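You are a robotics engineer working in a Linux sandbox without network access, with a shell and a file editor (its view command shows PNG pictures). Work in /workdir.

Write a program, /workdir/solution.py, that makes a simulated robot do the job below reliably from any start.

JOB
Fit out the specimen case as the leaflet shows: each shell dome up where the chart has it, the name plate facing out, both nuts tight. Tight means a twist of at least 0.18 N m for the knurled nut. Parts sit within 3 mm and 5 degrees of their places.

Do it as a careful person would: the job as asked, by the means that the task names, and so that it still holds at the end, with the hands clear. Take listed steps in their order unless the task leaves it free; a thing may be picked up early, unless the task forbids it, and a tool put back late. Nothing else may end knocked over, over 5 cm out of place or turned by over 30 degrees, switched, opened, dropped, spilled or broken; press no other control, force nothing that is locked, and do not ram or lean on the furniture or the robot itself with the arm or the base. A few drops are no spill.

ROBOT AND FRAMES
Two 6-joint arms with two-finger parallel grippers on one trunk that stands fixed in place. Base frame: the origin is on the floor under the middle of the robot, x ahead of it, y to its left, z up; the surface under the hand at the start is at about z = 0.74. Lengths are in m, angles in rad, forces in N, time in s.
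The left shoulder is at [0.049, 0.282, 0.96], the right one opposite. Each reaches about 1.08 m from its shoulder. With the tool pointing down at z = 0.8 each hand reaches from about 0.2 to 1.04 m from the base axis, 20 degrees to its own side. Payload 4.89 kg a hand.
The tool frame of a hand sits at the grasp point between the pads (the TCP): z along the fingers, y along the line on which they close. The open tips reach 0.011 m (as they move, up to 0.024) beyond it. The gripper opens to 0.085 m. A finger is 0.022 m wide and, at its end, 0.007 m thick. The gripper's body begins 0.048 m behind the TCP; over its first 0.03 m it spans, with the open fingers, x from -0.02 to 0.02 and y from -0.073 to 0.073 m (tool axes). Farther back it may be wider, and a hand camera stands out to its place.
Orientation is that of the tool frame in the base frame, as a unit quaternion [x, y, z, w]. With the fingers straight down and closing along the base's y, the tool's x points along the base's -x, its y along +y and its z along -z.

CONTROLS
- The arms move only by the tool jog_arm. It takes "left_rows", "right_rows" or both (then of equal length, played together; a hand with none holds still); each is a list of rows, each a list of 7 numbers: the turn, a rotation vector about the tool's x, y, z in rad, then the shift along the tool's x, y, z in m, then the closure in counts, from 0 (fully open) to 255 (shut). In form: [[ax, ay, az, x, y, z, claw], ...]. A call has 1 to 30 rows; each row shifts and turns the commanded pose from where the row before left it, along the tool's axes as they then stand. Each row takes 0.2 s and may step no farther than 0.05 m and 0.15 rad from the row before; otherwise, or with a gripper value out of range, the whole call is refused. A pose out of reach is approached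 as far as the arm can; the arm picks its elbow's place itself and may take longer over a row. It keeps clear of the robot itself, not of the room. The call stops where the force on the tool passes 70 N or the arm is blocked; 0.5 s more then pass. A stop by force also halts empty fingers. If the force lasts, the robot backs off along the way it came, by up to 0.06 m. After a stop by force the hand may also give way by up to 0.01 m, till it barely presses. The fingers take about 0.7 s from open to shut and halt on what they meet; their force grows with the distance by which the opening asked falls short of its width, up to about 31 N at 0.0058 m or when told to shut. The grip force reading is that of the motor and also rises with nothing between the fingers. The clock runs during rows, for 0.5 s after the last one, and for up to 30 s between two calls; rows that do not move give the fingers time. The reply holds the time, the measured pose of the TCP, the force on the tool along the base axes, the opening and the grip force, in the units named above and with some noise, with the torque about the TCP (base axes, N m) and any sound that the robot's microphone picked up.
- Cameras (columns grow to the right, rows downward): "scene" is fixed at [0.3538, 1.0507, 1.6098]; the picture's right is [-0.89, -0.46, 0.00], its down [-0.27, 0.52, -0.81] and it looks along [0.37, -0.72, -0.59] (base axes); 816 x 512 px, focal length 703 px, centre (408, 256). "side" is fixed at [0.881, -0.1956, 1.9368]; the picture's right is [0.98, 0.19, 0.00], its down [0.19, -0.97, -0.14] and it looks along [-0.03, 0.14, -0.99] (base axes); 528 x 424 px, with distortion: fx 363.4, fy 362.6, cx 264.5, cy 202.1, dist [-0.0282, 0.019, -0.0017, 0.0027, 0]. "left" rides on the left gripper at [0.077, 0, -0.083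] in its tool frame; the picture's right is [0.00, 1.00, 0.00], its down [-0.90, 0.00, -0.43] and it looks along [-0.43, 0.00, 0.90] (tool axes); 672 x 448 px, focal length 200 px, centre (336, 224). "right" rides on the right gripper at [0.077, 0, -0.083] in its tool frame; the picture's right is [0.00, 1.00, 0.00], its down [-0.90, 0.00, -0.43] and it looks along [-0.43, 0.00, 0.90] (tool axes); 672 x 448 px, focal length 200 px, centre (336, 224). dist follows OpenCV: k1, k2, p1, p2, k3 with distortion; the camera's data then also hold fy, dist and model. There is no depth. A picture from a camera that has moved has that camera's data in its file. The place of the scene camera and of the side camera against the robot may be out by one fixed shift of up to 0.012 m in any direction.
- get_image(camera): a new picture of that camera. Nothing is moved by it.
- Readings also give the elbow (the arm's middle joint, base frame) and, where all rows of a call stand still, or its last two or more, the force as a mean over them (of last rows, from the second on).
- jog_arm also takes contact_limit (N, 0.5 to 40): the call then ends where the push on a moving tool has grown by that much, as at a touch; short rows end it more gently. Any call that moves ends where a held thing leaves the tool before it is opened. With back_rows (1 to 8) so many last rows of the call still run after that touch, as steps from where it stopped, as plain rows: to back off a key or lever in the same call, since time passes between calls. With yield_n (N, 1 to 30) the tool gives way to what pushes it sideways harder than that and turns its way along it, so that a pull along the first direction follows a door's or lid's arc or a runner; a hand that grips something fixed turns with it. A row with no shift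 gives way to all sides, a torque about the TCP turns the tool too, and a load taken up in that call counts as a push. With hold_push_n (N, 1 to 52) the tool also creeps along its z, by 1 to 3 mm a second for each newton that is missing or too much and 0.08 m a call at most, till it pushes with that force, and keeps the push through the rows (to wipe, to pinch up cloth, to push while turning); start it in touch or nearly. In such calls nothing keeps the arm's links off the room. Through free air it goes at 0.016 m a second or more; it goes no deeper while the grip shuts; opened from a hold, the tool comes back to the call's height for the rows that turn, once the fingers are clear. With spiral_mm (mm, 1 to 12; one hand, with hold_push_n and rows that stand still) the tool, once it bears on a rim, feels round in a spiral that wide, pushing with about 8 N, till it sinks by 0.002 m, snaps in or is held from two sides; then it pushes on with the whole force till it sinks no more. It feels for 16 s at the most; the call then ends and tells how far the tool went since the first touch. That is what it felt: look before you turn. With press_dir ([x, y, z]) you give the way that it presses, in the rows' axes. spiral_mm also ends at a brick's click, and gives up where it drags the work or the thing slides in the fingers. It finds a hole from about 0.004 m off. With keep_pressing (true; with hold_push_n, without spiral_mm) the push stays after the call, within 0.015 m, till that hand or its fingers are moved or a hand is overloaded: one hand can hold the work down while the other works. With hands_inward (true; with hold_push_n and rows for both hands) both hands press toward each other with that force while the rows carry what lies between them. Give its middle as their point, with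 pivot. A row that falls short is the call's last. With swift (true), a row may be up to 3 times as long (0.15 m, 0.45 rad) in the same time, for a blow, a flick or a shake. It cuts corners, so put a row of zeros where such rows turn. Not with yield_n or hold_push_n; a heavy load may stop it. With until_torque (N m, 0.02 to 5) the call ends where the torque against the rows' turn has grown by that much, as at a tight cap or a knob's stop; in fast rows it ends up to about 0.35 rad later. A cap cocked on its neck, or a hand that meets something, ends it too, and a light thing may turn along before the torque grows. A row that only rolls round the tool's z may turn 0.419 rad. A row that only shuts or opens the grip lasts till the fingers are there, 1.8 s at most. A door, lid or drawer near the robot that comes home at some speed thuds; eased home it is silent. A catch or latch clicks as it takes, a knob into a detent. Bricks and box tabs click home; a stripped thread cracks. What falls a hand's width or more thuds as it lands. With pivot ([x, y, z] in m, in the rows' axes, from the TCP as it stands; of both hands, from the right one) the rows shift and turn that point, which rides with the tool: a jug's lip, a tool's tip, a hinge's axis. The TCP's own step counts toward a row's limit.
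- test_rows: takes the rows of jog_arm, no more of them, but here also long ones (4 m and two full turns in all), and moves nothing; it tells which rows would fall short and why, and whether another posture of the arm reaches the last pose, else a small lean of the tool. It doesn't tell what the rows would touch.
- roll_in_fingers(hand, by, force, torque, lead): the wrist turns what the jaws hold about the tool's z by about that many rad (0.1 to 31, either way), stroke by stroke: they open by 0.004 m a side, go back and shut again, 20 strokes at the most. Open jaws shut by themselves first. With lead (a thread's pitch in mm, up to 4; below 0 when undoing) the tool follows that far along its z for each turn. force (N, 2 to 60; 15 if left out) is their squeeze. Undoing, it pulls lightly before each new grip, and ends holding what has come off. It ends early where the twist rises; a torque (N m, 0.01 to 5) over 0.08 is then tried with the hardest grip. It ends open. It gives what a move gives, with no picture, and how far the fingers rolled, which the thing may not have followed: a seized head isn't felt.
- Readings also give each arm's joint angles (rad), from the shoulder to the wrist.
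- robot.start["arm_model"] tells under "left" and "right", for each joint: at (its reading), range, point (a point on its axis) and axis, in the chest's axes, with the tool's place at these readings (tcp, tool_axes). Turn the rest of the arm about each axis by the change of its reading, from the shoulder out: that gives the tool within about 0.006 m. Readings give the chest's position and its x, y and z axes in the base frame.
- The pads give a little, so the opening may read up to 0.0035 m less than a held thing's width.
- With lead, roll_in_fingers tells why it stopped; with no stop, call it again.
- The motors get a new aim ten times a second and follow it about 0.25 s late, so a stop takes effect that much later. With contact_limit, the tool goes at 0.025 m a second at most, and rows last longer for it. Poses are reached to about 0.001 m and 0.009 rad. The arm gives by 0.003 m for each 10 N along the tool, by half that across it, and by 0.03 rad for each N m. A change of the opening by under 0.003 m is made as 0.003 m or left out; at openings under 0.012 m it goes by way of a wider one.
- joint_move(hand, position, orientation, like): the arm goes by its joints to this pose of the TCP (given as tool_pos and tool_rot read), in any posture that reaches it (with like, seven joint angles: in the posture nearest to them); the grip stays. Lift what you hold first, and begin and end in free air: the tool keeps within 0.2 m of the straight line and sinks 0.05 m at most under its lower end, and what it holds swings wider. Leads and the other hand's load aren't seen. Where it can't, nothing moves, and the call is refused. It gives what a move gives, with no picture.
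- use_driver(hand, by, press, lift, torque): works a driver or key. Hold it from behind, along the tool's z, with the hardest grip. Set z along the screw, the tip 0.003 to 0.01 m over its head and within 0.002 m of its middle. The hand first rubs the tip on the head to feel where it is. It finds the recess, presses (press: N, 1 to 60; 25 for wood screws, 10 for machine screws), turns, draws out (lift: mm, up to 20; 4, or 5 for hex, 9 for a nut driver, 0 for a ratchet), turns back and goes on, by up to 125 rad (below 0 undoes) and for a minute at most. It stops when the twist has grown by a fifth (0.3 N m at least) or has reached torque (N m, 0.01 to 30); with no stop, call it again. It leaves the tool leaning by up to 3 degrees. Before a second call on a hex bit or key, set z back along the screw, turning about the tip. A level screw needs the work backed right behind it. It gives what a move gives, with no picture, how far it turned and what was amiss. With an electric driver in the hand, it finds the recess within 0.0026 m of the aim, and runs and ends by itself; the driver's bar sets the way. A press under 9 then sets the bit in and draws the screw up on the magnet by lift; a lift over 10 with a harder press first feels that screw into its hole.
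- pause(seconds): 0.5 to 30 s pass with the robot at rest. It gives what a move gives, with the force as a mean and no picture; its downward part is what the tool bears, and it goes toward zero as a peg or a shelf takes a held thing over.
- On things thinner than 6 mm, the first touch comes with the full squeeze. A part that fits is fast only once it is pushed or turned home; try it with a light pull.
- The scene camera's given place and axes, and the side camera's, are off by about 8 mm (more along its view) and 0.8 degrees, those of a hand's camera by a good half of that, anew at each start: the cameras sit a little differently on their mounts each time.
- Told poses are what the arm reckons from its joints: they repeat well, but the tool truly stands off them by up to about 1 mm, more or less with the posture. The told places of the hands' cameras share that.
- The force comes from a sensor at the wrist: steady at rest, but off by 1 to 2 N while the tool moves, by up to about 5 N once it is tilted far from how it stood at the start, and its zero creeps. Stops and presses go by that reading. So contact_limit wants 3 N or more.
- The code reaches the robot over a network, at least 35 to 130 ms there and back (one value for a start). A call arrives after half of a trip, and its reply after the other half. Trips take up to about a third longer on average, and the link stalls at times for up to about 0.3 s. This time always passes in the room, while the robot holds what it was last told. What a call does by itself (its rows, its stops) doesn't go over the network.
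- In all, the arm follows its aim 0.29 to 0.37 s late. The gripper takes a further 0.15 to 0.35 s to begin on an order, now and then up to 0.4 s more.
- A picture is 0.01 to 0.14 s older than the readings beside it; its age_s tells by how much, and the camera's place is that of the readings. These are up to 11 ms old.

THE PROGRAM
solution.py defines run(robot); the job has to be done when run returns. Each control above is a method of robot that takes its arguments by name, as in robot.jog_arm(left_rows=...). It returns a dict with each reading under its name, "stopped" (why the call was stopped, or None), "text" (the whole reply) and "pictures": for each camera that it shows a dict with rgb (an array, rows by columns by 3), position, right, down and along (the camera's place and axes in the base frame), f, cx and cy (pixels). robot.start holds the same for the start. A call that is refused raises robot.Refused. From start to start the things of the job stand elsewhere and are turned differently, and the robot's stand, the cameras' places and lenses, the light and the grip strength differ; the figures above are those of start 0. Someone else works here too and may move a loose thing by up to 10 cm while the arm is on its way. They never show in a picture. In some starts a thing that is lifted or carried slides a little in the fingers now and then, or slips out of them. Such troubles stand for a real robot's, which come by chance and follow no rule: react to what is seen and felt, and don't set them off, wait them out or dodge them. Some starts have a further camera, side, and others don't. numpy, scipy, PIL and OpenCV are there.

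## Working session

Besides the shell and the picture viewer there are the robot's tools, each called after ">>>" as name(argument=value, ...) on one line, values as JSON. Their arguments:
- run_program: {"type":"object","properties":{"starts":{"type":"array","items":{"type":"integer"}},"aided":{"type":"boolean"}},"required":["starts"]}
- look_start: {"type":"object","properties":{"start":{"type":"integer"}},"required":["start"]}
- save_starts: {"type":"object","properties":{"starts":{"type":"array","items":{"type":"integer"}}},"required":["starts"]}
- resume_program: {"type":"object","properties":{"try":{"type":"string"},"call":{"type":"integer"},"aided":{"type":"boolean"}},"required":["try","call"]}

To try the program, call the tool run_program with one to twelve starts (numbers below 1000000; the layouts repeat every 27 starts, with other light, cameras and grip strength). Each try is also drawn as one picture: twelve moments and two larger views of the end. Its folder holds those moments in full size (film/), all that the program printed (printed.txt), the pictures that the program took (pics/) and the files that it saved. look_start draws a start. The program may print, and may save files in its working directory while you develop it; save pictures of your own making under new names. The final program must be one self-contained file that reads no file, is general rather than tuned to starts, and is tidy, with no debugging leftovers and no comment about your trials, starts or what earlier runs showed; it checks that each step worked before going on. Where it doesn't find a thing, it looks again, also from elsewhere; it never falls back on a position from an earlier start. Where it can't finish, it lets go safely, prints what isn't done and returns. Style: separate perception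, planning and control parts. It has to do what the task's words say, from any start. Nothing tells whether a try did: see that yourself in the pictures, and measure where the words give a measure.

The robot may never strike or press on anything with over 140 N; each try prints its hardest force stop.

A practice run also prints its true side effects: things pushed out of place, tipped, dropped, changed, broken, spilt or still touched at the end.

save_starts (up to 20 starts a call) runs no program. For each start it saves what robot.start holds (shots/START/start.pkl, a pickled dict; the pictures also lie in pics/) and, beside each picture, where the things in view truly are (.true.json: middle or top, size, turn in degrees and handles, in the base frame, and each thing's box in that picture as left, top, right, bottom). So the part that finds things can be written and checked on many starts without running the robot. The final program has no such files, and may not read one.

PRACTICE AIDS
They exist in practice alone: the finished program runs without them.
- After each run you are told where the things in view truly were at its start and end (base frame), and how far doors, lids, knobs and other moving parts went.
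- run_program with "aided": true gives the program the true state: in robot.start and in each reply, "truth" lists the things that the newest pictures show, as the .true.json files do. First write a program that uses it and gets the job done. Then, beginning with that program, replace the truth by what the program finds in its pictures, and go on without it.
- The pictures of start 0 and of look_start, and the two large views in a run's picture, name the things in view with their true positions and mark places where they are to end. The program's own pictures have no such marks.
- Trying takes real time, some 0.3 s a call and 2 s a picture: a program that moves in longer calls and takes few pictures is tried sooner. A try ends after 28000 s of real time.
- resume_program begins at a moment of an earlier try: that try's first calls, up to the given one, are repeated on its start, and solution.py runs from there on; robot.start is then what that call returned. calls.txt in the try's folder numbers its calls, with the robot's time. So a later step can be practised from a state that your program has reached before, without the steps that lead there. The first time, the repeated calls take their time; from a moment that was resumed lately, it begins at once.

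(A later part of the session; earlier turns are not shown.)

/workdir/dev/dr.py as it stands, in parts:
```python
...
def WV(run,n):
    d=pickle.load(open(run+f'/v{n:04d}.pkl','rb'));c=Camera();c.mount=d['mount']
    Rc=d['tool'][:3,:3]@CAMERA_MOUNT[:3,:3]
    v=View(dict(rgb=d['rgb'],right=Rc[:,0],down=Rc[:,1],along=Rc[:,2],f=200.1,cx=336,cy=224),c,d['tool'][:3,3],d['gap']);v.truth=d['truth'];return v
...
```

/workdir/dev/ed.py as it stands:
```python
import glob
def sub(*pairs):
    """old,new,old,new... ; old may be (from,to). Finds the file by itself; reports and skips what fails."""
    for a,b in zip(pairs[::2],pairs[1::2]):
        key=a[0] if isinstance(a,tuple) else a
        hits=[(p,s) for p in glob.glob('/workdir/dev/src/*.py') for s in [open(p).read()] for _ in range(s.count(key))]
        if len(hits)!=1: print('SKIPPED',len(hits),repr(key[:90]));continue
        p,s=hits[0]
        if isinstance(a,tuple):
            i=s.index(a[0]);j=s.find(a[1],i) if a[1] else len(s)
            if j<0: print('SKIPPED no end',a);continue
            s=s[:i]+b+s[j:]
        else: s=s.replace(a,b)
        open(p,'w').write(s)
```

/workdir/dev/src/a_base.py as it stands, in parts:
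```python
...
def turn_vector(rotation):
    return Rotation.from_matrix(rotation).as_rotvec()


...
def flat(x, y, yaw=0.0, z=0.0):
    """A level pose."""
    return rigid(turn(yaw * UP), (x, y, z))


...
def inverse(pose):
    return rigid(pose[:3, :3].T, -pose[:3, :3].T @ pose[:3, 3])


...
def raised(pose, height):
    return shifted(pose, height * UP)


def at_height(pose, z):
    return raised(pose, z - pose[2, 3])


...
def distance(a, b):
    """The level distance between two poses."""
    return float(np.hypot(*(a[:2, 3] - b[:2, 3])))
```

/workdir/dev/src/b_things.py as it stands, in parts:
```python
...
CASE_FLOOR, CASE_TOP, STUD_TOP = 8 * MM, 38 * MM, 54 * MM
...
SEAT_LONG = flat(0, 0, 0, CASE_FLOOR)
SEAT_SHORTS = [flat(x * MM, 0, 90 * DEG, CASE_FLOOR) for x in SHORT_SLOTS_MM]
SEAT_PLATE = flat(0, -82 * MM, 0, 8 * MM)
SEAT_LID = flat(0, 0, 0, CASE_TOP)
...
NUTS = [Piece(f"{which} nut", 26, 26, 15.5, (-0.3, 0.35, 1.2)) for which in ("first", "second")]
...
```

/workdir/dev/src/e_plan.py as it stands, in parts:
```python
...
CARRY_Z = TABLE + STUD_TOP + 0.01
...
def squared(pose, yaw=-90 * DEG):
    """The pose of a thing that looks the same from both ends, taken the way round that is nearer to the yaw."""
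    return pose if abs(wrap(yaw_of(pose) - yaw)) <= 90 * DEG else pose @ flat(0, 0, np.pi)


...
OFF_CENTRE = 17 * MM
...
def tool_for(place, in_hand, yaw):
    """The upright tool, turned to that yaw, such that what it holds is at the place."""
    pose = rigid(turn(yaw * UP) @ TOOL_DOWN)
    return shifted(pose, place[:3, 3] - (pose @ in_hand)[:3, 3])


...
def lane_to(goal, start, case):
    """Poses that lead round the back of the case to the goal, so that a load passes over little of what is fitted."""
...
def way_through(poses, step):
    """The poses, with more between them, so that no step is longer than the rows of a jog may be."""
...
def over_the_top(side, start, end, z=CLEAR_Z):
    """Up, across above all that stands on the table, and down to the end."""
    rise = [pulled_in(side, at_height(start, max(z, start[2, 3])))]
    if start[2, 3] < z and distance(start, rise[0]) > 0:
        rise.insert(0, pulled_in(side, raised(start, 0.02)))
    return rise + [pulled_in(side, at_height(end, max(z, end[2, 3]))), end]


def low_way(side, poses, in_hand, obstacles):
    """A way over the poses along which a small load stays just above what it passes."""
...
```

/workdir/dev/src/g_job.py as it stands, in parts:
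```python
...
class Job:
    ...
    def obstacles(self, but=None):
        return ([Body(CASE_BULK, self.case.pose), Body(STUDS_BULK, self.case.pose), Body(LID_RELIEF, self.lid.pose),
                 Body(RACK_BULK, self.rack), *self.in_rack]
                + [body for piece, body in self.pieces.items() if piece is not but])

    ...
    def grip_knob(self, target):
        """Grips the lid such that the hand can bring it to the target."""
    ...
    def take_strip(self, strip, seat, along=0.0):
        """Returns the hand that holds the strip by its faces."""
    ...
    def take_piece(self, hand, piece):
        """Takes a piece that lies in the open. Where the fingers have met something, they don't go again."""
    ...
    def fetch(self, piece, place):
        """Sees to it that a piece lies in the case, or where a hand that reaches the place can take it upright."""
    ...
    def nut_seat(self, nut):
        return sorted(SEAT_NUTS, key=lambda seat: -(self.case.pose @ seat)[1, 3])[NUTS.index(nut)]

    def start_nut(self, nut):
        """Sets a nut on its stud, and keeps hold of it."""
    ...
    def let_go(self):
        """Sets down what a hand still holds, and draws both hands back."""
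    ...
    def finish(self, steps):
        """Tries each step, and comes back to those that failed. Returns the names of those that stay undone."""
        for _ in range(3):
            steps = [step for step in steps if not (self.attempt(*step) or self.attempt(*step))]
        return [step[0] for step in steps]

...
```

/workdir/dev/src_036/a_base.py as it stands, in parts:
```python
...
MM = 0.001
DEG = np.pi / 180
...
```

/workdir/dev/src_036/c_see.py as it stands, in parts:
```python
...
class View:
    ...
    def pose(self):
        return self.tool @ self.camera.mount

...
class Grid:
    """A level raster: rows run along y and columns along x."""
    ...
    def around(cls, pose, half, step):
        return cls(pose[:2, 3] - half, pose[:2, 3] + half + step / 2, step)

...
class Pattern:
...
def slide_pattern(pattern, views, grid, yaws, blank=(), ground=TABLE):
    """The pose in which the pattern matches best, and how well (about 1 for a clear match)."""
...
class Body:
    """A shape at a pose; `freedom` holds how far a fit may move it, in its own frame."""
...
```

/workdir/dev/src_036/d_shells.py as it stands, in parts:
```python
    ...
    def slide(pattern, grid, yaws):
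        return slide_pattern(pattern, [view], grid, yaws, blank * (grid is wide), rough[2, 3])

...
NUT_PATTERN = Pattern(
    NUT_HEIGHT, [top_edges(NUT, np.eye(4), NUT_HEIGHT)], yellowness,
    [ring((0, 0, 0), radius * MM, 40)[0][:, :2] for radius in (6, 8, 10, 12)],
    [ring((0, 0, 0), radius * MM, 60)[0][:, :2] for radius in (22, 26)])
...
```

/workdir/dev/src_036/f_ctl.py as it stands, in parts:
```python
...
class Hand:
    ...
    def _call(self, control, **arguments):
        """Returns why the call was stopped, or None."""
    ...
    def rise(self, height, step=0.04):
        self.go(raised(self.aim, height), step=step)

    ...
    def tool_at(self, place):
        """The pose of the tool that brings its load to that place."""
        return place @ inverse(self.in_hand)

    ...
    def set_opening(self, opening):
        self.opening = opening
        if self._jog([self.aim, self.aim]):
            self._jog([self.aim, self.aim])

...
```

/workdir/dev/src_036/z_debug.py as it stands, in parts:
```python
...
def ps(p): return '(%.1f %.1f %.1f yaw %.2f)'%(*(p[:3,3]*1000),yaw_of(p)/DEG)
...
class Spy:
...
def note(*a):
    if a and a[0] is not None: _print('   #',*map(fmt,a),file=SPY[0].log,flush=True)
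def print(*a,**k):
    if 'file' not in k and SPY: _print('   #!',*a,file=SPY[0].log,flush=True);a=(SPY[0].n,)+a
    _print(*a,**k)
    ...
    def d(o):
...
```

```bash
cd /workdir/dev; cat > t2.py <<'E'
from dr import *
import collections
D=collections.defaultdict(list)
for run in sorted(glob.glob('/workdir/runs/03[56]_start*')):
    n=0
    for l in open(run+'/log.txt'):
        if l[0].isdigit(): n=int(l.split()[0])
        m=re.match(r'\s+# sight (\w+ \w+) 0.02 \(([-\d. ]+) yaw [-\d.]+\) ([-\d.]+)',l)
        if m and float(m[3])>.5 and m[1] in('wedge clam','cushion star','spotted cowrie','sea urchin','turban snail','ribbed cockle','first nut') and len(D[m[1]])<70:
            x,y,z=np.array(m[2].split(),float)*MM;v=WV(run,n)
            s=slide_pattern(NUT_PATTERN,[v],Grid.around(flat(x,y),36*MM,1*MM),[0],[],z)[1]
            D[m[1]].append((round(s,2),run[-3:],n))
for k in D: r=sorted(D[k]);print(k,len(r),r[:2],r[-5:])
E
time python3 t2.py
```

```text
ribbed cockle 70 [(0.18, '209', 324), (0.18, '209', 326)] [(0.73, '200', 646), (0.74, '200', 557), (0.74, '200', 812), (0.75, '200', 473), (0.79, '200', 660)]
sea urchin 70 [(0.23, '202', 278), (0.26, '202', 280)] [(0.6, '210', 272), (0.6, '213', 398), (0.61, '213', 270), (0.62, '203', 521), (0.62, '209', 552)]
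spotted cowrie 70 [(0.41, '204', 522), (0.42, '217', 233)] [(0.66, '201', 262), (0.66, '212', 391), (0.66, '219', 240), (0.67, '205', 291), (0.7, '212', 223)]
cushion star 70 [(0.39, '212', 385), (0.4, '212', 358)] [(0.6, '207', 180), (0.61, '220', 365), (0.62, '201', 198), (0.64, '201', 191), (0.65, '207', 187)]
wedge clam 70 [(0.45, '205', 486), (0.47, '200', 471)] [(0.66, '204', 181), (0.66, '205', 183), (0.66, '212', 192), (0.67, '207', 164), (0.69, '212', 383)]
first nut 30 [(1.19, '214', 429), (1.2, '218', 485)] [(1.33, '217', 483), (1.33, '219', 435), (1.33, '223', 431), (1.34, '201', 538), (1.34, '204', 556)]
turban snail 70 [(0.45, '216', 225), (0.45, '218', 269)] [(0.73, '214', 326), (0.74, '214', 333), (0.76, '208', 254), (0.76, '215', 291), (0.78, '219', 225)]
real	0m4.472s
user	0m3.996s
sys	0m0.399s
```

```bash
cd /workdir/dev; cat > e1.py <<'E'
from ed import sub
sub(('''    wide = Grid.around(rough, radius + 32 * MM, 1.2 * MM)''','''    yaws = np.arange(0, 360 / piece.arms'''),
'''    wide = Grid.around(rough, radius + 32 * MM, 1.2 * MM)
    if piece in NUTS:
        return nut_near(slide(NUT_PATTERN, wide, [0])[0])
''',
'''        return slide_pattern(pattern, [view], grid, yaws, blank * (grid is wide), rough[2, 3])
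''','''        return slide_pattern(pattern, [view], grid, yaws, blank * (grid is wide), rough[2, 3])

    def nut_near(place):
        nut, match = slide(NUT_PATTERN, Grid.around(place, 36 * MM, 0.5 * MM), [0])
        return nut, match - ANY_ROUND_THING
''',
'''    near = Grid.around(pose, piece.length * MM / 2 + 6 * MM, 0.4 * MM)
''','''    nut, match = nut_near(pose)
    if match > 0.5 and distance(nut, pose) < 0.015:
        return pose, 0.0
    near = Grid.around(pose, piece.length * MM / 2 + 6 * MM, 0.4 * MM)
''',
'''NUT_PATTERN = Pattern(''','''ANY_ROUND_THING = 0.45
NUT_PATTERN = Pattern(''',
"        if score > 0.5:\n            self.pieces[piece] = Body(piece.bulk, pose)","        if score > 0.55:\n            self.pieces[piece] = Body(piece.bulk, pose)")
E
python3 e1.py; for s in 212 213 214 216 217 218 219 221 222 223; do echo "== $s: $(tail -1 ../runs/036_start$s/calls.txt | cut -c1-40)"; cut -c1-110 ../runs/036_start$s/printed.txt | head -8; done
```

```text
== 212: 476 1310.2 s get_image
== 213: 478 1343.3 s get_image
== 214: 597 1441.4 s get_image
274 placing the rock mussel: the left hand missed its grip
431 first nut: the fingers met something beside the first nut
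482 second nut: the fingers met something beside the second nut
506 second nut: the fingers met something beside the second nut
530 second nut: the fingers met something beside the second nut
553 second nut: the left hand was stopped in row 4 (left hand): the force on the tool passed its limit at 70 N
559 second nut: the fingers met something beside the second nut
583 second nut: the fingers met something beside the second nut
== 216: 483 1305.2 s get_image
389 lid: the right hand was stopped in row 3 (right hand): the held thing left the tool; the commanded pose is
430 first nut: the right hand was stopped in row 23 (right hand): the held thing left the tool; the commanded 
== 217: 529 1356.0 s get_image
386 placing the fan scallop: the left hand was stopped in row 12 (left hand): the held thing left the tool; th
== 218: 546 1475.0 s get_image
197 placing the cushion star: the left hand was stopped in row 14 (left hand): the held thing left the tool; t
309 placing the ribbed cockle: the left hand was stopped in row 7 (left hand): the held thing left the tool; t
== 219: 487 1321.7 s get_image
306 placing the young paua: the left hand was stopped in row 24 (left hand): the held thing left the tool; the
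== 221: 603 1553.5 s get_image
189 placing the fan scallop: the left hand missed its grip
420 name plate: a part didn't come to rest on the walls
437 name plate: the fingers met a part from above
453 name plate: the right hand missed its grip
467 name plate: the fingers met a part from above
483 name plate: the right hand missed its grip
497 name plate: the fingers met a part from above
499 FAILED ['name plate']
== 222: 494 1316.7 s get_image
324 placing the wedge clam: the left hand was stopped in row 9 (left hand): the held thing left the tool; the 
== 223: 487 1340.0 s get_image
```

```bash
cd /workdir/dev; cat x_sdrop.py; cat build.py; grep -h -B3 "held thing left" ../runs/03[256]_start*/log.txt | grep "held thing left" | grep -v "#" | awk '{print $2,$3,$4}' | sort | uniq -c | sort -rn | head -5; cat ../runs/03[256]_start*/printed.txt | grep -E "left the tool|lost what" | sed -e 's/^[0-9]* //' -e 's/:.*//' -e 's/placing.*/shell/' -e 's/divider [0-9]/divider/' | sort | uniq -c
```

```text
SEED=0
rng=np.random.default_rng(int(self.case.pose[0,3]*1e6)+SEED)
def drop(tag,body,goal,lo=3):
    z=CARRY_Z+goal[2,3]-(goal@R.in_hand)[2,3]
    way=way_through([R.aim]+over_the_top('right',R.aim,goal,z)[:-1],.02)
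    k=int(rng.integers(lo,max(lo+1,min(12,len(way)-1))))
    steps=[inverse(a)@b for a,b in zip(way,way[1:])][:k+1]
    rows=[[*map(float,turn_vector(s[:3,:3])),*map(float,s[:3,3]),255 if i<k-1 else (200 if body is not self.lid else 150)] for i,s in enumerate(steps)]
    R._call(R.robot.jog_arm,right_rows=rows);R.aim=R.pose;R.load=None;R.opening=R.gap
    note('DROP',tag,k,ps(body.pose))
def go(*step):
    if self.finish([step]): print('FAILED',step[0])
def pre(f):
    try: f()
    except Trouble as t: print('pre',t);self.let_go()
if rng.random()<.4:
    def f():
        self.grip_knob(squared(self.case_start));drop('lid',self.lid,R.tool_at(shifted(self.work,(.02,-.22,.066))))
    pre(f)
go('case',self.bring_case_near)
for h in (L,R): go('cam',self.recalibrate,h)
for i in range(5):
    if i==0: seat=squared(self.case.pose@SEAT_LONG,90*DEG)
    else: seat=squared(self.case.pose@sorted(SEAT_SHORTS,key=lambda s:-(self.case.pose@s)[1,3])[i-1],0)
    def f():
        self.take_strip(self.strips[i],inverse(self.case.pose)@seat,OFF_CENTRE*(i>0));drop(str(i),self.strips[i],raised(R.tool_at(seat),.042))
    if rng.random()<.6: pre(f)
    go('long',self.fit_long) if i==0 else go('short %d'%i,self.fit_short,i-1)
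def f():
    self.take_strip(self.strips[5],SEAT_PLATE);drop('5',self.strips[5],R.tool_at(self.case.pose@flat(0,-.076,0,.05)))
pre(f);go('plate',self.fit_plate)
if rng.random()<.6:
    def f():
        seat=squared(self.case.pose@SEAT_LID);self.grip_knob(seat);drop('lid',self.lid,raised(R.tool_at(seat),.022))
    pre(f);go('lid',self.fit_lid)
# python3 build.py stage1,stage2 [state.pkl]   |  python3 build.py final
import sys,glob,pickle,base64
src=''.join(open(f).read() for f in sorted(glob.glob('/workdir/dev/src/[a-y]_*.py')))
if sys.argv[1]=='final': src=''.join(l for l in src.splitlines(True) if not l.lstrip().startswith('note(')).rstrip()+'\n'
else:
    st,n=None,0
    if len(sys.argv)>2:
        n,d=pickle.load(open(sys.argv[2],'rb'));n=int(sys.argv[3]) if len(sys.argv)>3 else n;st=base64.b64encode(pickle.dumps(d)).decode();print('resume at call',n)
    stages=[open(s[1:]).read() if s[0]=='@' else s for s in sys.argv[1].split(',')]
    src+=f"STAGES={stages!r}\nSTATE={st!r}\nCALL0={n}\n"+open('/workdir/dev/src/z_debug.py').read()
open('/workdir/solution.py','w').write(src);compile(src,'s','exec')
     30 jog_arm left 28
     20 jog_arm left 1
      5 jog_arm left 26
      4 jog_arm right 28
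      4 jog_arm right 13
      2 case
      7 checking the young paua
      2 first nut
      5 lid
      3 long divider
      1 second nut
     43 shell
      6 short divider
```

```bash
cd /workdir/dev; cat > x_sdrop.py <<'E'
SEED=1
rng=np.random.default_rng(int(self.case.pose[0,3]*1e6)+SEED)
def drop(tag,body,goal,way=None,claw=200):
    z=CARRY_Z+goal[2,3]-(goal@R.in_hand)[2,3]
    way=way_through([R.aim]+(way or over_the_top('right',R.aim,goal,z)[:-1]),.02)
    k=int(3+(len(way)-4)*rng.random()**.7)
    if k>27: R.go(*way[1:k-20],step=.02);way=[R.aim]+way[k-20:];k=21
    steps=[inverse(a)@b for a,b in zip(way,way[1:])][:k+1]
    rows=[[*map(float,turn_vector(s[:3,:3])),*map(float,s[:3,3]),255 if i<len(steps)-2 else claw] for i,s in enumerate(steps)]
    R._call(R.robot.jog_arm,right_rows=rows);R.aim=R.pose;R.load=None;R.opening=R.gap
    note('DROP',tag,k,ps(body.pose),'in case',ps(inverse(self.case.pose)@body.pose));self.let_go()
def go(*step):
    if self.finish([step]): print('FAILED',step[0]);return False
    return True
def pre(f):
    try: f()
    except Trouble as t: print('pre',t);self.let_go()
def all_():
    for i in range(5):
        if i==0: seat=squared(self.case.pose@SEAT_LONG,90*DEG)
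        else: seat=squared(self.case.pose@sorted(SEAT_SHORTS,key=lambda s:-(self.case.pose@s)[1,3])[i-1],0)
        def f():
            self.take_strip(self.strips[i],inverse(self.case.pose)@seat,OFF_CENTRE*(i>0));drop(str(i),self.strips[i],raised(R.tool_at(seat),.042))
        if rng.random()<.55: pre(f)
        if not (go('long',self.fit_long) if i==0 else go('short %d'%i,self.fit_short,i-1)): return
    def f():
        self.take_strip(self.strips[5],SEAT_PLATE);drop('5',self.strips[5],R.tool_at(self.case.pose@flat(0,-.076,0,.05)))
    pre(f)
    if not go('plate',self.fit_plate): return
    def f():
        seat=squared(self.case.pose@SEAT_LID);self.grip_knob(seat);drop('lid',self.lid,raised(R.tool_at(seat),.022),claw=150)
    if rng.random()<.5: pre(f)
    if not go('lid',self.fit_lid): return
    go('studs',self.bring_studs_near)
    for nut in NUTS:
        def f():
            seat=self.nut_seat(nut);hand,_=self.fetch(nut,self.case.pose@seat);self.take_piece(hand,nut)
            over=raised(tool_for(self.case.pose@at_height(seat,STUD_TOP+.006),hand.in_hand,0),.01)
            drop('nut',self.pieces[nut],over,low_way('right',[hand.aim,*lane_to(over,hand.aim,self.case.pose),over],hand.in_hand,self.obstacles(nut)),150)
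            self.fallen.add(nut)
        pre(f)
        def g():
            h=self.start_nut(nut);h.set_opening(.036);h.rise(.03)
        go(nut.name,g)
all_()
E
python3 build.py survey:search_for_the_shells,@x_sdrop.py; cp -r src src_037
```

```text
(no output)
```

>>> run_program(starts=[224,225,226,227,228,229,230,231,232,233,234,241], aided=true)

```text
start 224: the program ran to its end; ended at 974 s after 506 calls; force stops 0; side effects: none; picture: runs/037_start224/film.png
truly, at the start (base frame, m): specimen case middle [0.914, -0.111, 0.767], turned -89.0 degrees; long divider middle [0.83, -0.34, 0.761], turned -8.0 degrees; short divider middle [0.934, -0.461, 0.761], turned -98.0 degrees; short divider middle [0.893, -0.455, 0.761], turned -98.0 degrees; short divider middle [0.851, -0.449, 0.761], turned -98.0 degrees; short divider middle [0.81, -0.444, 0.761], turned -98.0 degrees; name plate middle [0.746, -0.435, 0.762], turned -98.0 degrees; fan scallop middle [0.689, 0.349, 0.746], turned 165.0 degrees; young paua middle [0.761, 0.165, 0.747], turned 137.0 degrees; rock mussel middle [0.669, 0.136, 0.747], turned 47.0 degrees; ribbed cockle middle [0.835, 0.259, 0.748], turned 174.0 degrees; sea urchin middle [0.884, 0.185, 0.75], turned -171.0 degrees; spotted cowrie middle [0.788, 0.398, 0.75], turned -16.0 degrees; turban snail middle [0.75, 0.248, 0.752], turned 55.0 degrees; violet snail middle [0.663, 0.268, 0.75], turned 117.0 degrees; cushion star middle [0.942, 0.121, 0.746], turned -106.0 degrees
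truly, at the end (base frame, m): specimen case middle [0.723, -0.102, 0.767], turned -85.0 degrees; long divider middle [0.727, -0.101, 0.761], turned 95.0 degrees; short divider middle [0.734, -0.199, 0.761], turned 4.0 degrees; short divider middle [0.729, -0.134, 0.761], turned 5.0 degrees; short divider middle [0.724, -0.069, 0.761], turned 4.0 degrees; short divider middle [0.719, -0.004, 0.761], turned 4.0 degrees; name plate middle [0.645, -0.109, 0.762], turned -85.0 degrees; fan scallop middle [0.689, 0.349, 0.746], turned 165.0 degrees; young paua middle [0.761, 0.165, 0.747], turned 137.0 degrees; rock mussel middle [0.669, 0.136, 0.747], turned 47.0 degrees; ribbed cockle middle [0.835, 0.259, 0.748], turned 174.0 degrees; sea urchin middle [0.884, 0.185, 0.75], turned -171.0 degrees; spotted cowrie middle [0.788, 0.398, 0.75], turned -16.0 degrees; turban snail middle [0.75, 0.248, 0.752], turned 55.0 degrees; violet snail middle [0.663, 0.268, 0.75], turned 117.0 degrees; cushion star middle [0.942, 0.121, 0.746], turned -106.0 degrees
121 long: a divider didn't go down into its slots
362 second nut: the second nut is not where it was
390 second nut: the second nut wasn't found
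418 second nut: the second nut wasn't found
446 second nut: the second nut wasn't found
474 second nut: the second nut wasn't found
502 second nut: the second nut wasn't found
504 FAILED second nut

start 225: the program ran to its end; ended at 786 s after 386 calls; force stops 0; side effects: none; picture: runs/037_start225/film.png
truly, at the start (base frame, m): specimen case middle [0.916, -0.066, 0.767], turned -92.0 degrees; long divider middle [0.853, -0.335, 0.761], turned -15.0 degrees; short divider middle [0.941, -0.468, 0.761], turned -105.0 degrees; short divider middle [0.9, -0.457, 0.761], turned -105.0 degrees; short divider middle [0.86, -0.446, 0.761], turned -105.0 degrees; short divider middle [0.819, -0.435, 0.761], turned -105.0 degrees; name plate middle [0.758, -0.418, 0.762], turned -105.0 degrees; fan scallop middle [0.927, 0.273, 0.746], turned -52.0 degrees; young paua middle [0.775, 0.46, 0.747], turned 179.0 degrees; rock mussel middle [0.745, 0.324, 0.747], turned -29.0 degrees; ribbed cockle middle [0.996, 0.267, 0.748], turned 79.0 degrees; sea urchin middle [0.91, 0.204, 0.75], turned -169.0 degrees; spotted cowrie middle [0.673, 0.205, 0.75], turned 154.0 degrees; turban snail middle [0.747, 0.222, 0.752], turned -16.0 degrees; violet snail middle [0.672, 0.36, 0.75], turned 67.0 degrees; cushion star middle [0.904, 0.341, 0.746], turned -99.0 degrees
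truly, at the end (base frame, m): specimen case middle [0.709, -0.061, 0.767], turned -89.0 degrees; long divider middle [0.712, -0.061, 0.761], turned 91.0 degrees; short divider middle [0.714, -0.158, 0.761], turned 1.0 degrees; short divider middle [0.713, -0.093, 0.761], turned -179.0 degrees; short divider middle [0.712, -0.028, 0.761], turned 1.0 degrees; short divider middle [0.71, 0.037, 0.761], turned 1.0 degrees; name plate middle [0.679, -0.184, 0.75], turned -17.0 degrees; fan scallop middle [0.927, 0.273, 0.746], turned -52.0 degrees; young paua middle [0.775, 0.46, 0.747], turned 179.0 degrees; rock mussel middle [0.745, 0.324, 0.747], turned -29.0 degrees; ribbed cockle middle [0.996, 0.267, 0.748], turned 79.0 degrees; sea urchin middle [0.91, 0.204, 0.75], turned -169.0 degrees; spotted cowrie middle [0.673, 0.205, 0.75], turned 154.0 degrees; turban snail middle [0.747, 0.222, 0.752], turned -16.0 degrees; violet snail middle [0.672, 0.36, 0.75], turned 67.0 degrees; cushion star middle [0.904, 0.341, 0.746], turned -99.0 degrees
104 long: a part didn't come to rest on the walls
310 plate: the fingers met a part from above
324 plate: the fingers met a part from above
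338 plate: the fingers met a part from above
354 plate: the right hand missed its grip
368 plate: the fingers met a part from above
382 plate: the fingers met a part from above
384 FAILED plate

start 226: the program ran to its end; ended at 407 s after 187 calls; force stops 0; side effects: none; picture: runs/037_start226/film.png
truly, at the start (base frame, m): specimen case middle [0.901, 0.05, 0.767], turned -90.0 degrees; long divider middle [0.815, -0.195, 0.761], turned 0.0 degrees; short divider middle [0.935, -0.3, 0.761], turned -90.0 degrees; short divider middle [0.893, -0.3, 0.761], turned -90.0 degrees; short divider middle [0.851, -0.3, 0.761], turned -90.0 degrees; short divider middle [0.809, -0.3, 0.761], turned -90.0 degrees; name plate middle [0.745, -0.3, 0.762], turned -90.0 degrees; fan scallop middle [0.666, 0.511, 0.746], turned 67.0 degrees; young paua middle [0.809, 0.386, 0.747], turned -137.0 degrees; rock mussel middle [0.746, 0.518, 0.747], turned 163.0 degrees; ribbed cockle middle [0.949, 0.276, 0.748], turned -41.0 degrees; sea urchin middle [0.881, 0.531, 0.75], turned -122.0 degrees; spotted cowrie middle [0.893, 0.414, 0.75], turned 123.0 degrees; turban snail middle [0.641, 0.399, 0.752], turned 19.0 degrees; violet snail middle [0.735, 0.322, 0.75], turned 31.0 degrees; cushion star middle [0.813, 0.313, 0.746], turned -77.0 degrees
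truly, at the end (base frame, m): specimen case middle [0.715, 0.071, 0.767], turned -88.0 degrees; long divider middle [0.792, -0.13, 0.759], turned 22.0 degrees; short divider middle [0.935, -0.3, 0.761], turned -90.0 degrees; short divider middle [0.893, -0.3, 0.761], turned -90.0 degrees; short divider middle [0.851, -0.3, 0.761], turned -90.0 degrees; short divider middle [0.809, -0.3, 0.761], turned -90.0 degrees; name plate middle [0.745, -0.3, 0.762], turned -90.0 degrees; fan scallop middle [0.666, 0.511, 0.746], turned 67.0 degrees; young paua middle [0.809, 0.386, 0.747], turned -137.0 degrees; rock mussel middle [0.746, 0.518, 0.747], turned 163.0 degrees; ribbed cockle middle [0.949, 0.276, 0.748], turned -41.0 degrees; sea urchin middle [0.881, 0.531, 0.75], turned -122.0 degrees; spotted cowrie middle [0.893, 0.414, 0.75], turned 123.0 degrees; turban snail middle [0.641, 0.399, 0.752], turned 19.0 degrees; violet snail middle [0.735, 0.322, 0.75], turned 31.0 degrees; cushion star middle [0.813, 0.313, 0.746], turned -77.0 degrees
27 case: the right hand was stopped in row 11 (right hand): the held thing left the tool; the commanded pose is now the measured one
solution.py:597: RuntimeWarning: divide by zero encountered in divide
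  found = view.sample(np.dstack([x / z, y / z]) * view.focal + view.centre, edges)
113 long: the fingers met a part from above
127 long: the fingers met a part from above
141 long: the fingers met a part from above
155 long: the fingers met a part from above
169 long: the fingers met a part from above
183 long: the fingers met a part from above
185 FAILED long

start 227: the program ran to its end; ended at 1197 s after 564 calls; force stops 0; side effects: none; picture: runs/037_start227/film.png
truly, at the start (base frame, m): specimen case middle [0.916, -0.016, 0.767], turned 93.0 degrees; long divider middle [0.826, -0.238, 0.761], turned 1.0 degrees; short divider middle [0.948, -0.341, 0.761], turned -89.0 degrees; short divider middle [0.906, -0.342, 0.761], turned -89.0 degrees; short divider middle [0.864, -0.342, 0.761], turned -89.0 degrees; short divider middle [0.822, -0.343, 0.761], turned -89.0 degrees; name plate middle [0.758, -0.344, 0.762], turned -89.0 degrees; fan scallop middle [0.964, 0.33, 0.746], turned -178.0 degrees; young paua middle [1.044, 0.223, 0.747], turned 127.0 degrees; rock mussel middle [0.644, 0.315, 0.747], turned 93.0 degrees; ribbed cockle middle [0.662, 0.476, 0.748], turned -137.0 degrees; sea urchin middle [0.795, 0.448, 0.75], turned -55.0 degrees; spotted cowrie middle [0.667, 0.205, 0.75], turned -167.0 degrees; turban snail middle [0.872, 0.487, 0.752], turned 140.0 degrees; violet snail middle [0.734, 0.269, 0.75], turned 106.0 degrees; cushion star middle [0.837, 0.237, 0.746], turned 130.0 degrees
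truly, at the end (base frame, m): specimen case middle [0.733, -0.019, 0.767], turned 91.0 degrees; long divider middle [0.729, -0.018, 0.761], turned 91.0 degrees; short divider middle [0.731, -0.116, 0.761], turned 1.0 degrees; short divider middle [0.73, -0.051, 0.761], turned 1.0 degrees; short divider middle [0.729, 0.014, 0.761], turned 1.0 degrees; short divider middle [0.727, 0.079, 0.761], turned -179.0 degrees; name plate middle [0.811, -0.018, 0.762], turned 91.0 degrees; fan scallop middle [0.964, 0.33, 0.746], turned -178.0 degrees; young paua middle [1.044, 0.223, 0.747], turned 127.0 degrees; rock mussel middle [0.644, 0.315, 0.747], turned 93.0 degrees; ribbed cockle middle [0.662, 0.476, 0.748], turned -137.0 degrees; sea urchin middle [0.795, 0.448, 0.75], turned -55.0 degrees; spotted cowrie middle [0.667, 0.205, 0.75], turned -167.0 degrees; turban snail middle [0.872, 0.487, 0.752], turned 140.0 degrees; violet snail middle [0.734, 0.269, 0.75], turned 106.0 degrees; cushion star middle [0.837, 0.237, 0.746], turned 130.0 degrees
319 lid: a part that is not in its place wasn't found
331 lid: a part that is not in its place wasn't found
369 first nut: the first nut is not where it was
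410 pre the second nut is not where it was
437 second nut: the second nut wasn't found
460 second nut: the second nut is not where it was
487 second nut: the second nut wasn't found
510 second nut: the second nut is not where it was
537 second nut: the second nut wasn't found
560 second nut: the second nut is not where it was
562 FAILED second nut

start 228: the program ran to its end; ended at 755 s after 369 calls; force stops 0; side effects: none; picture: runs/037_start228/film.png
truly, at the start (base frame, m): specimen case middle [0.931, -0.067, 0.767], turned -86.0 degrees; long divider middle [0.822, -0.289, 0.761], turned 0.0 degrees; short divider middle [0.941, -0.395, 0.761], turned -90.0 degrees; short divider middle [0.899, -0.395, 0.761], turned -90.0 degrees; short divider middle [0.857, -0.394, 0.761], turned -90.0 degrees; short divider middle [0.815, -0.394, 0.761], turned -90.0 degrees; name plate middle [0.751, -0.394, 0.762], turned -90.0 degrees; fan scallop middle [0.807, 0.208, 0.746], turned -122.0 degrees; young paua middle [0.949, 0.39, 0.747], turned 9.0 degrees; rock mussel middle [0.707, 0.386, 0.747], turned 58.0 degrees; ribbed cockle middle [0.674, 0.202, 0.748], turned -15.0 degrees; sea urchin middle [0.83, 0.367, 0.75], turned -138.0 degrees; spotted cowrie middle [0.665, 0.316, 0.75], turned 104.0 degrees; turban snail middle [0.859, 0.497, 0.752], turned 67.0 degrees; violet snail middle [0.992, 0.328, 0.75], turned 34.0 degrees; cushion star middle [0.999, 0.236, 0.746], turned -130.0 degrees
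truly, at the end (base frame, m): specimen case middle [0.718, -0.048, 0.767], turned -92.0 degrees; long divider middle [0.721, -0.048, 0.761], turned 88.0 degrees; short divider middle [0.717, -0.146, 0.761], turned -2.0 degrees; short divider middle [0.721, -0.081, 0.761], turned -3.0 degrees; short divider middle [0.723, -0.016, 0.761], turned 178.0 degrees; short divider middle [0.725, 0.05, 0.761], turned -2.0 degrees; name plate middle [0.681, -0.125, 0.75], turned -177.0 degrees; fan scallop middle [0.807, 0.208, 0.746], turned -122.0 degrees; young paua middle [0.949, 0.39, 0.747], turned 9.0 degrees; rock mussel middle [0.707, 0.386, 0.747], turned 58.0 degrees; ribbed cockle middle [0.674, 0.202, 0.748], turned -15.0 degrees; sea urchin middle [0.83, 0.367, 0.75], turned -138.0 degrees; spotted cowrie middle [0.665, 0.316, 0.75], turned 104.0 degrees; turban snail middle [0.859, 0.497, 0.752], turned 67.0 degrees; violet snail middle [0.992, 0.328, 0.75], turned 34.0 degrees; cushion star middle [0.999, 0.236, 0.746], turned -130.0 degrees
27 case: the right hand was stopped in row 5 (right hand): the held thing left the tool; the commanded pose is now the measured one
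295 plate: the fingers met a part from above
309 plate: the fingers met a part from above
323 plate: the fingers met a part from above
337 plate: the fingers met a part from above
351 plate: the fingers met a part from above
365 plate: the fingers met a part from above
367 FAILED plate

start 229: the program ran to its end; ended at 726 s after 356 calls; force stops 0; side effects: none; picture: runs/037_start229/film.png
truly, at the start (base frame, m): specimen case middle [0.93, -0.078, 0.767], turned -86.0 degrees; long divider middle [0.831, -0.358, 0.761], turned 16.0 degrees; short divider middle [0.976, -0.426, 0.761], turned -74.0 degrees; short divider middle [0.935, -0.437, 0.761], turned -74.0 degrees; short divider middle [0.895, -0.449, 0.761], turned -74.0 degrees; short divider middle [0.854, -0.46, 0.761], turned -74.0 degrees; name plate middle [0.793, -0.478, 0.762], turned -74.0 degrees; fan scallop middle [0.832, 0.284, 0.746], turned 76.0 degrees; young paua middle [0.704, 0.291, 0.747], turned -165.0 degrees; rock mussel middle [0.802, 0.206, 0.747], turned -40.0 degrees; ribbed cockle middle [0.922, 0.179, 0.748], turned -106.0 degrees; sea urchin middle [0.882, 0.353, 0.75], turned 166.0 degrees; spotted cowrie middle [0.795, 0.371, 0.75], turned -114.0 degrees; turban snail middle [0.787, 0.436, 0.752], turned 36.0 degrees; violet snail middle [1.013, 0.232, 0.75], turned -3.0 degrees; cushion star middle [0.663, 0.141, 0.746], turned 52.0 degrees
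truly, at the end (base frame, m): specimen case middle [0.702, -0.099, 0.767], turned -92.0 degrees; long divider middle [0.706, -0.098, 0.761], turned 89.0 degrees; short divider middle [0.703, -0.196, 0.761], turned -2.0 degrees; short divider middle [0.705, -0.131, 0.761], turned -2.0 degrees; short divider middle [0.706, -0.066, 0.761], turned -2.0 degrees; short divider middle [0.708, -0.001, 0.761], turned -2.0 degrees; name plate middle [0.671, -0.179, 0.75], turned -1.0 degrees; fan scallop middle [0.832, 0.284, 0.746], turned 76.0 degrees; young paua middle [0.704, 0.291, 0.747], turned -165.0 degrees; rock mussel middle [0.802, 0.206, 0.747], turned -40.0 degrees; ribbed cockle middle [0.922, 0.179, 0.748], turned -106.0 degrees; sea urchin middle [0.882, 0.353, 0.75], turned 166.0 degrees; spotted cowrie middle [0.795, 0.371, 0.75], turned -114.0 degrees; turban snail middle [0.787, 0.436, 0.752], turned 36.0 degrees; violet snail middle [1.013, 0.232, 0.75], turned -3.0 degrees; cushion star middle [0.663, 0.141, 0.746], turned 52.0 degrees
282 plate: the fingers met a part from above
296 plate: the fingers met a part from above
310 plate: the fingers met a part from above
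324 plate: the fingers met a part from above
338 plate: the fingers met a part from above
352 plate: the fingers met a part from above
354 FAILED plate

start 230: the program ran to its end; ended at 679 s after 334 calls; force stops 0; side effects: none; picture: runs/037_start230/film.png
truly, at the start (base frame, m): specimen case middle [0.929, -0.063, 0.767], turned -91.0 degrees; long divider middle [0.85, -0.332, 0.761], turned -9.0 degrees; short divider middle [0.953, -0.454, 0.761], turned -99.0 degrees; short divider middle [0.912, -0.448, 0.761], turned -99.0 degrees; short divider middle [0.87, -0.441, 0.761], turned -99.0 degrees; short divider middle [0.829, -0.435, 0.761], turned -99.0 degrees; name plate middle [0.765, -0.426, 0.762], turned -99.0 degrees; fan scallop middle [0.993, 0.184, 0.746], turned -82.0 degrees; young paua middle [0.735, 0.24, 0.747], turned -175.0 degrees; rock mussel middle [0.753, 0.304, 0.747], turned -23.0 degrees; ribbed cockle middle [0.965, 0.355, 0.748], turned 55.0 degrees; sea urchin middle [0.781, 0.365, 0.75], turned -123.0 degrees; spotted cowrie middle [0.935, 0.256, 0.75], turned -53.0 degrees; turban snail middle [0.691, 0.154, 0.752], turned -160.0 degrees; violet snail middle [0.668, 0.305, 0.75], turned 167.0 degrees; cushion star middle [0.879, 0.458, 0.746], turned 58.0 degrees
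truly, at the end (base frame, m): specimen case middle [0.723, -0.096, 0.767], turned -93.0 degrees; long divider middle [0.726, -0.096, 0.761], turned 87.0 degrees; short divider middle [0.722, -0.193, 0.761], turned 177.0 degrees; short divider middle [0.724, -0.128, 0.761], turned -3.0 degrees; short divider middle [0.727, -0.063, 0.761], turned -3.0 degrees; short divider middle [0.73, 0.002, 0.761], turned 177.0 degrees; name plate middle [0.685, -0.222, 0.75], turned -37.0 degrees; fan scallop middle [0.993, 0.184, 0.746], turned -82.0 degrees; young paua middle [0.735, 0.24, 0.747], turned -175.0 degrees; rock mussel middle [0.753, 0.304, 0.747], turned -23.0 degrees; ribbed cockle middle [0.965, 0.355, 0.748], turned 55.0 degrees; sea urchin middle [0.781, 0.365, 0.75], turned -123.0 degrees; spotted cowrie middle [0.935, 0.256, 0.75], turned -53.0 degrees; turban snail middle [0.691, 0.154, 0.752], turned -160.0 degrees; violet snail middle [0.668, 0.305, 0.75], turned 167.0 degrees; cushion star middle [0.879, 0.458, 0.746], turned 58.0 degrees
260 plate: the fingers met a part from above
274 plate: the fingers found no room beside a fallen part
288 plate: the fingers met a part from above
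302 plate: the fingers met a part from above
316 plate: the fingers met a part from above
330 plate: the fingers met a part from above
332 FAILED plate

start 231: the program ran to its end; ended at 892 s after 413 calls; force stops 0; side effects: none; picture: runs/037_start231/film.png
truly, at the start (base frame, m): specimen case middle [0.909, -0.149, 0.767], turned -90.0 degrees; long divider middle [0.839, -0.454, 0.761], turned 16.0 degrees; short divider middle [0.983, -0.521, 0.761], turned -74.0 degrees; short divider middle [0.943, -0.533, 0.761], turned -74.0 degrees; short divider middle [0.903, -0.545, 0.761], turned -74.0 degrees; short divider middle [0.863, -0.557, 0.761], turned -74.0 degrees; name plate middle [0.801, -0.575, 0.762], turned -74.0 degrees; fan scallop middle [0.896, 0.257, 0.746], turned -79.0 degrees; young paua middle [0.748, 0.218, 0.747], turned 76.0 degrees; rock mussel middle [0.965, 0.264, 0.747], turned 97.0 degrees; ribbed cockle middle [0.815, 0.38, 0.748], turned 56.0 degrees; sea urchin middle [0.954, 0.143, 0.75], turned -148.0 degrees; spotted cowrie middle [0.956, 0.363, 0.75], turned 40.0 degrees; turban snail middle [1.027, 0.368, 0.752], turned -102.0 degrees; violet snail middle [0.855, 0.083, 0.75], turned 20.0 degrees; cushion star middle [0.672, 0.117, 0.746], turned -122.0 degrees
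truly, at the end (base frame, m): 
241 short 4: the right hand was stopped in row 5 (right hand): the held thing left the tool; the commanded pose is now the measured one
259 short 4: the right hand missed its grip
291 short 4: a divider didn't go down into its slots
330 short 4: a divider didn't go down into its slots
367 short 4: a divider didn't go down into its slots
404 short 4: a divider didn't go down into its slots
411 FAILED short 4

start 232: the program ran to its end; ended at 1131 s after 536 calls; force stops 0; side effects: none; picture: runs/037_start232/film.png
truly, at the start (base frame, m): specimen case middle [0.927, -0.065, 0.767], turned -95.0 degrees; long divider middle [0.82, -0.337, 0.761], turned 2.0 degrees; short divider middle [0.944, -0.437, 0.761], turned -88.0 degrees; short divider middle [0.902, -0.439, 0.761], turned -88.0 degrees; short divider middle [0.86, -0.44, 0.761], turned -88.0 degrees; short divider middle [0.818, -0.442, 0.761], turned -88.0 degrees; name plate middle [0.754, -0.444, 0.762], turned -88.0 degrees; fan scallop middle [0.701, 0.142, 0.746], turned -103.0 degrees; young paua middle [0.862, 0.237, 0.747], turned -32.0 degrees; rock mussel middle [0.703, 0.263, 0.747], turned 54.0 degrees; ribbed cockle middle [0.657, 0.201, 0.748], turned 177.0 degrees; sea urchin middle [0.672, 0.334, 0.75], turned 19.0 degrees; spotted cowrie middle [0.64, 0.273, 0.75], turned 110.0 degrees; turban snail middle [0.619, 0.124, 0.752], turned -162.0 degrees; violet snail middle [0.801, 0.377, 0.75], turned 56.0 degrees; cushion star middle [0.786, 0.258, 0.746], turned -81.0 degrees
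truly, at the end (base frame, m): specimen case middle [0.721, -0.101, 0.767], turned -91.0 degrees; long divider middle [0.725, -0.101, 0.761], turned 89.0 degrees; short divider middle [0.723, -0.198, 0.761], turned -1.0 degrees; short divider middle [0.724, -0.133, 0.761], turned -1.0 degrees; short divider middle [0.725, -0.068, 0.761], turned -1.0 degrees; short divider middle [0.727, -0.003, 0.761], turned -1.0 degrees; name plate middle [0.643, -0.099, 0.762], turned 89.0 degrees; fan scallop middle [0.701, 0.142, 0.746], turned -103.0 degrees; young paua middle [0.862, 0.237, 0.747], turned -32.0 degrees; rock mussel middle [0.703, 0.263, 0.747], turned 54.0 degrees; ribbed cockle middle [0.657, 0.201, 0.748], turned 177.0 degrees; sea urchin middle [0.672, 0.334, 0.75], turned 19.0 degrees; spotted cowrie middle [0.64, 0.273, 0.75], turned 110.0 degrees; turban snail middle [0.619, 0.124, 0.752], turned -162.0 degrees; violet snail middle [0.801, 0.377, 0.75], turned 56.0 degrees; cushion star middle [0.786, 0.258, 0.746], turned -81.0 degrees
127 long: a divider didn't go down into its slots
347 first nut: the first nut is not where it was
392 second nut: the second nut is not where it was
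420 second nut: the second nut wasn't found
448 second nut: the second nut wasn't found
476 second nut: the second nut wasn't found
504 second nut: the second nut wasn't found
532 second nut: the second nut wasn't found
534 FAILED second nut

start 233: the program ran to its end; ended at 921 s after 444 calls; force stops 0; side effects: none; picture: runs/037_start233/film.png
truly, at the start (base frame, m): specimen case middle [0.932, -0.119, 0.767], turned -90.0 degrees; long divider middle [0.83, -0.361, 0.761], turned -9.0 degrees; short divider middle [0.932, -0.484, 0.761], turned -99.0 degrees; short divider middle [0.89, -0.477, 0.761], turned -99.0 degrees; short divider middle [0.849, -0.47, 0.761], turned -99.0 degrees; short divider middle [0.807, -0.463, 0.761], turned -99.0 degrees; name plate middle [0.744, -0.453, 0.762], turned -99.0 degrees; fan scallop middle [0.68, 0.153, 0.746], turned -100.0 degrees; young paua middle [0.788, 0.146, 0.747], turned 135.0 degrees; rock mussel middle [0.861, 0.29, 0.747], turned -57.0 degrees; ribbed cockle middle [0.815, 0.374, 0.748], turned -87.0 degrees; sea urchin middle [0.959, 0.426, 0.75], turned -27.0 degrees; spotted cowrie middle [0.981, 0.314, 0.75], turned -80.0 degrees; turban snail middle [0.761, 0.211, 0.752], turned -100.0 degrees; violet snail middle [0.667, 0.253, 0.75], turned -25.0 degrees; cushion star middle [0.933, 0.192, 0.746], turned 103.0 degrees
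truly, at the end (base frame, m): specimen case middle [0.733, -0.109, 0.767], turned -92.0 degrees; long divider middle [0.736, -0.109, 0.761], turned 88.0 degrees; short divider middle [0.733, -0.207, 0.761], turned 178.0 degrees; short divider middle [0.735, -0.141, 0.761], turned -2.0 degrees; short divider middle [0.737, -0.076, 0.761], turned -2.0 degrees; short divider middle [0.739, -0.011, 0.761], turned -2.0 degrees; name plate middle [0.677, -0.186, 0.778], turned 151.0 degrees; fan scallop middle [0.68, 0.153, 0.746], turned -100.0 degrees; young paua middle [0.788, 0.146, 0.747], turned 135.0 degrees; rock mussel middle [0.861, 0.29, 0.747], turned -57.0 degrees; ribbed cockle middle [0.815, 0.374, 0.748], turned -87.0 degrees; sea urchin middle [0.959, 0.426, 0.75], turned -27.0 degrees; spotted cowrie middle [0.981, 0.314, 0.75], turned -80.0 degrees; turban snail middle [0.761, 0.211, 0.752], turned -100.0 degrees; violet snail middle [0.667, 0.253, 0.75], turned -25.0 degrees; cushion star middle [0.933, 0.192, 0.746], turned 103.0 degrees
121 long: a divider didn't go down into its slots
360 plate: the fingers met a part from above
376 plate: the right hand missed its grip
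392 plate: the right hand missed its grip
408 plate: the right hand missed its grip
424 plate: the right hand missed its grip
440 plate: the right hand missed its grip
442 FAILED plate

start 234: the program ran to its end; ended at 898 s after 422 calls; force stops 0; side effects: none; picture: runs/037_start234/film.png
truly, at the start (base frame, m): specimen case middle [0.914, -0.042, 0.767], turned -84.0 degrees; long divider middle [0.831, -0.283, 0.761], turned -8.0 degrees; short divider middle [0.937, -0.403, 0.761], turned -98.0 degrees; short divider middle [0.895, -0.397, 0.761], turned -98.0 degrees; short divider middle [0.853, -0.392, 0.761], turned -98.0 degrees; short divider middle [0.812, -0.386, 0.761], turned -98.0 degrees; name plate middle [0.748, -0.378, 0.762], turned -98.0 degrees; fan scallop middle [0.766, 0.354, 0.746], turned -164.0 degrees; young paua middle [0.951, 0.43, 0.747], turned 112.0 degrees; rock mussel middle [0.771, 0.27, 0.747], turned 81.0 degrees; ribbed cockle middle [0.87, 0.23, 0.748], turned 81.0 degrees; sea urchin middle [0.653, 0.208, 0.75], turned 150.0 degrees; spotted cowrie middle [0.742, 0.182, 0.75], turned 12.0 degrees; turban snail middle [0.646, 0.451, 0.752], turned 130.0 degrees; violet snail middle [0.872, 0.358, 0.75], turned -79.0 degrees; cushion star middle [0.978, 0.24, 0.746], turned -99.0 degrees
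truly, at the end (base frame, m): specimen case middle [0.71, -0.054, 0.767], turned -88.0 degrees; long divider middle [0.713, -0.054, 0.761], turned -88.0 degrees; short divider middle [0.716, -0.151, 0.761], turned 2.0 degrees; short divider middle [0.714, -0.086, 0.761], turned -178.0 degrees; short divider middle [0.712, -0.021, 0.761], turned 2.0 degrees; short divider middle [0.71, 0.044, 0.761], turned 2.0 degrees; name plate middle [0.71, -0.309, 0.742], turned 76.0 degrees; fan scallop middle [0.766, 0.354, 0.746], turned -164.0 degrees; young paua middle [0.951, 0.43, 0.747], turned 112.0 degrees; rock mussel middle [0.771, 0.27, 0.747], turned 81.0 degrees; ribbed cockle middle [0.87, 0.23, 0.748], turned 81.0 degrees; sea urchin middle [0.653, 0.208, 0.75], turned 150.0 degrees; spotted cowrie middle [0.742, 0.182, 0.75], turned 12.0 degrees; turban snail middle [0.646, 0.451, 0.752], turned 130.0 degrees; violet snail middle [0.872, 0.358, 0.75], turned -79.0 degrees; cushion star middle [0.978, 0.24, 0.746], turned -99.0 degrees
107 long: the right hand was stopped in row 6 (right hand): the held thing left the tool; the commanded pose is now the measured one
272 short 4: the right hand missed its grip
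291 short 4: the right hand missed its grip
348 plate: the fingers found no room beside a fallen part
362 plate: the fingers found no room beside a fallen part
376 plate: the fingers found no room beside a fallen part
390 plate: the fingers found no room beside a fallen part
404 plate: the fingers found no room beside a fallen part
418 plate: the fingers found no room beside a fallen part
420 FAILED plate

start 241: the program ran to its end; ended at 698 s after 348 calls; force stops 0; side effects: none; picture: runs/037_start241/film.png
truly, at the start (base frame, m): specimen case middle [0.936, 0.055, 0.767], turned -91.0 degrees; long divider middle [0.81, -0.18, 0.761], turned 0.0 degrees; short divider middle [0.93, -0.285, 0.761], turned -90.0 degrees; short divider middle [0.888, -0.285, 0.761], turned -90.0 degrees; short divider middle [0.846, -0.285, 0.761], turned -90.0 degrees; short divider middle [0.804, -0.285, 0.761], turned -90.0 degrees; name plate middle [0.74, -0.286, 0.762], turned -90.0 degrees; fan scallop middle [0.627, 0.358, 0.746], turned 28.0 degrees; young paua middle [0.888, 0.526, 0.747], turned 13.0 degrees; rock mussel middle [0.777, 0.439, 0.747], turned 81.0 degrees; ribbed cockle middle [0.7, 0.391, 0.748], turned 83.0 degrees; sea urchin middle [0.754, 0.338, 0.75], turned -177.0 degrees; spotted cowrie middle [0.778, 0.275, 0.75], turned 34.0 degrees; turban snail middle [0.988, 0.478, 0.752], turned 26.0 degrees; violet snail middle [0.933, 0.404, 0.75], turned -129.0 degrees; cushion star middle [0.856, 0.287, 0.746], turned 24.0 degrees
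truly, at the end (base frame, m): specimen case middle [0.75, 0.035, 0.767], turned -91.0 degrees; long divider middle [0.754, 0.035, 0.761], turned 89.0 degrees; short divider middle [0.753, -0.062, 0.761], turned -1.0 degrees; short divider middle [0.753, 0.002, 0.761], turned -1.0 degrees; short divider middle [0.754, 0.068, 0.761], turned -1.0 degrees; short divider middle [0.754, 0.133, 0.761], turned -1.0 degrees; name plate middle [0.718, -0.032, 0.75], turned 179.0 degrees; fan scallop middle [0.627, 0.358, 0.746], turned 28.0 degrees; young paua middle [0.888, 0.526, 0.747], turned 13.0 degrees; rock mussel middle [0.777, 0.439, 0.747], turned 81.0 degrees; ribbed cockle middle [0.7, 0.391, 0.748], turned 83.0 degrees; sea urchin middle [0.754, 0.338, 0.75], turned -177.0 degrees; spotted cowrie middle [0.778, 0.275, 0.75], turned 34.0 degrees; turban snail middle [0.988, 0.478, 0.752], turned 26.0 degrees; violet snail middle [0.933, 0.404, 0.75], turned -129.0 degrees; cushion star middle [0.856, 0.287, 0.746], turned 24.0 degrees
27 case: the right hand was stopped in row 6 (right hand): the held thing left the tool; the commanded pose is now the measured one
44 case: the right hand was stopped in row 5 (right hand): the held thing left the tool; the commanded pose is now the measured one
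274 plate: the fingers met a part from above
288 plate: the fingers met a part from above
302 plate: the fingers met a part from above
316 plate: the fingers met a part from above
330 plate: the fingers met a part from above
344 plate: the fingers met a part from above
346 FAILED plate
```

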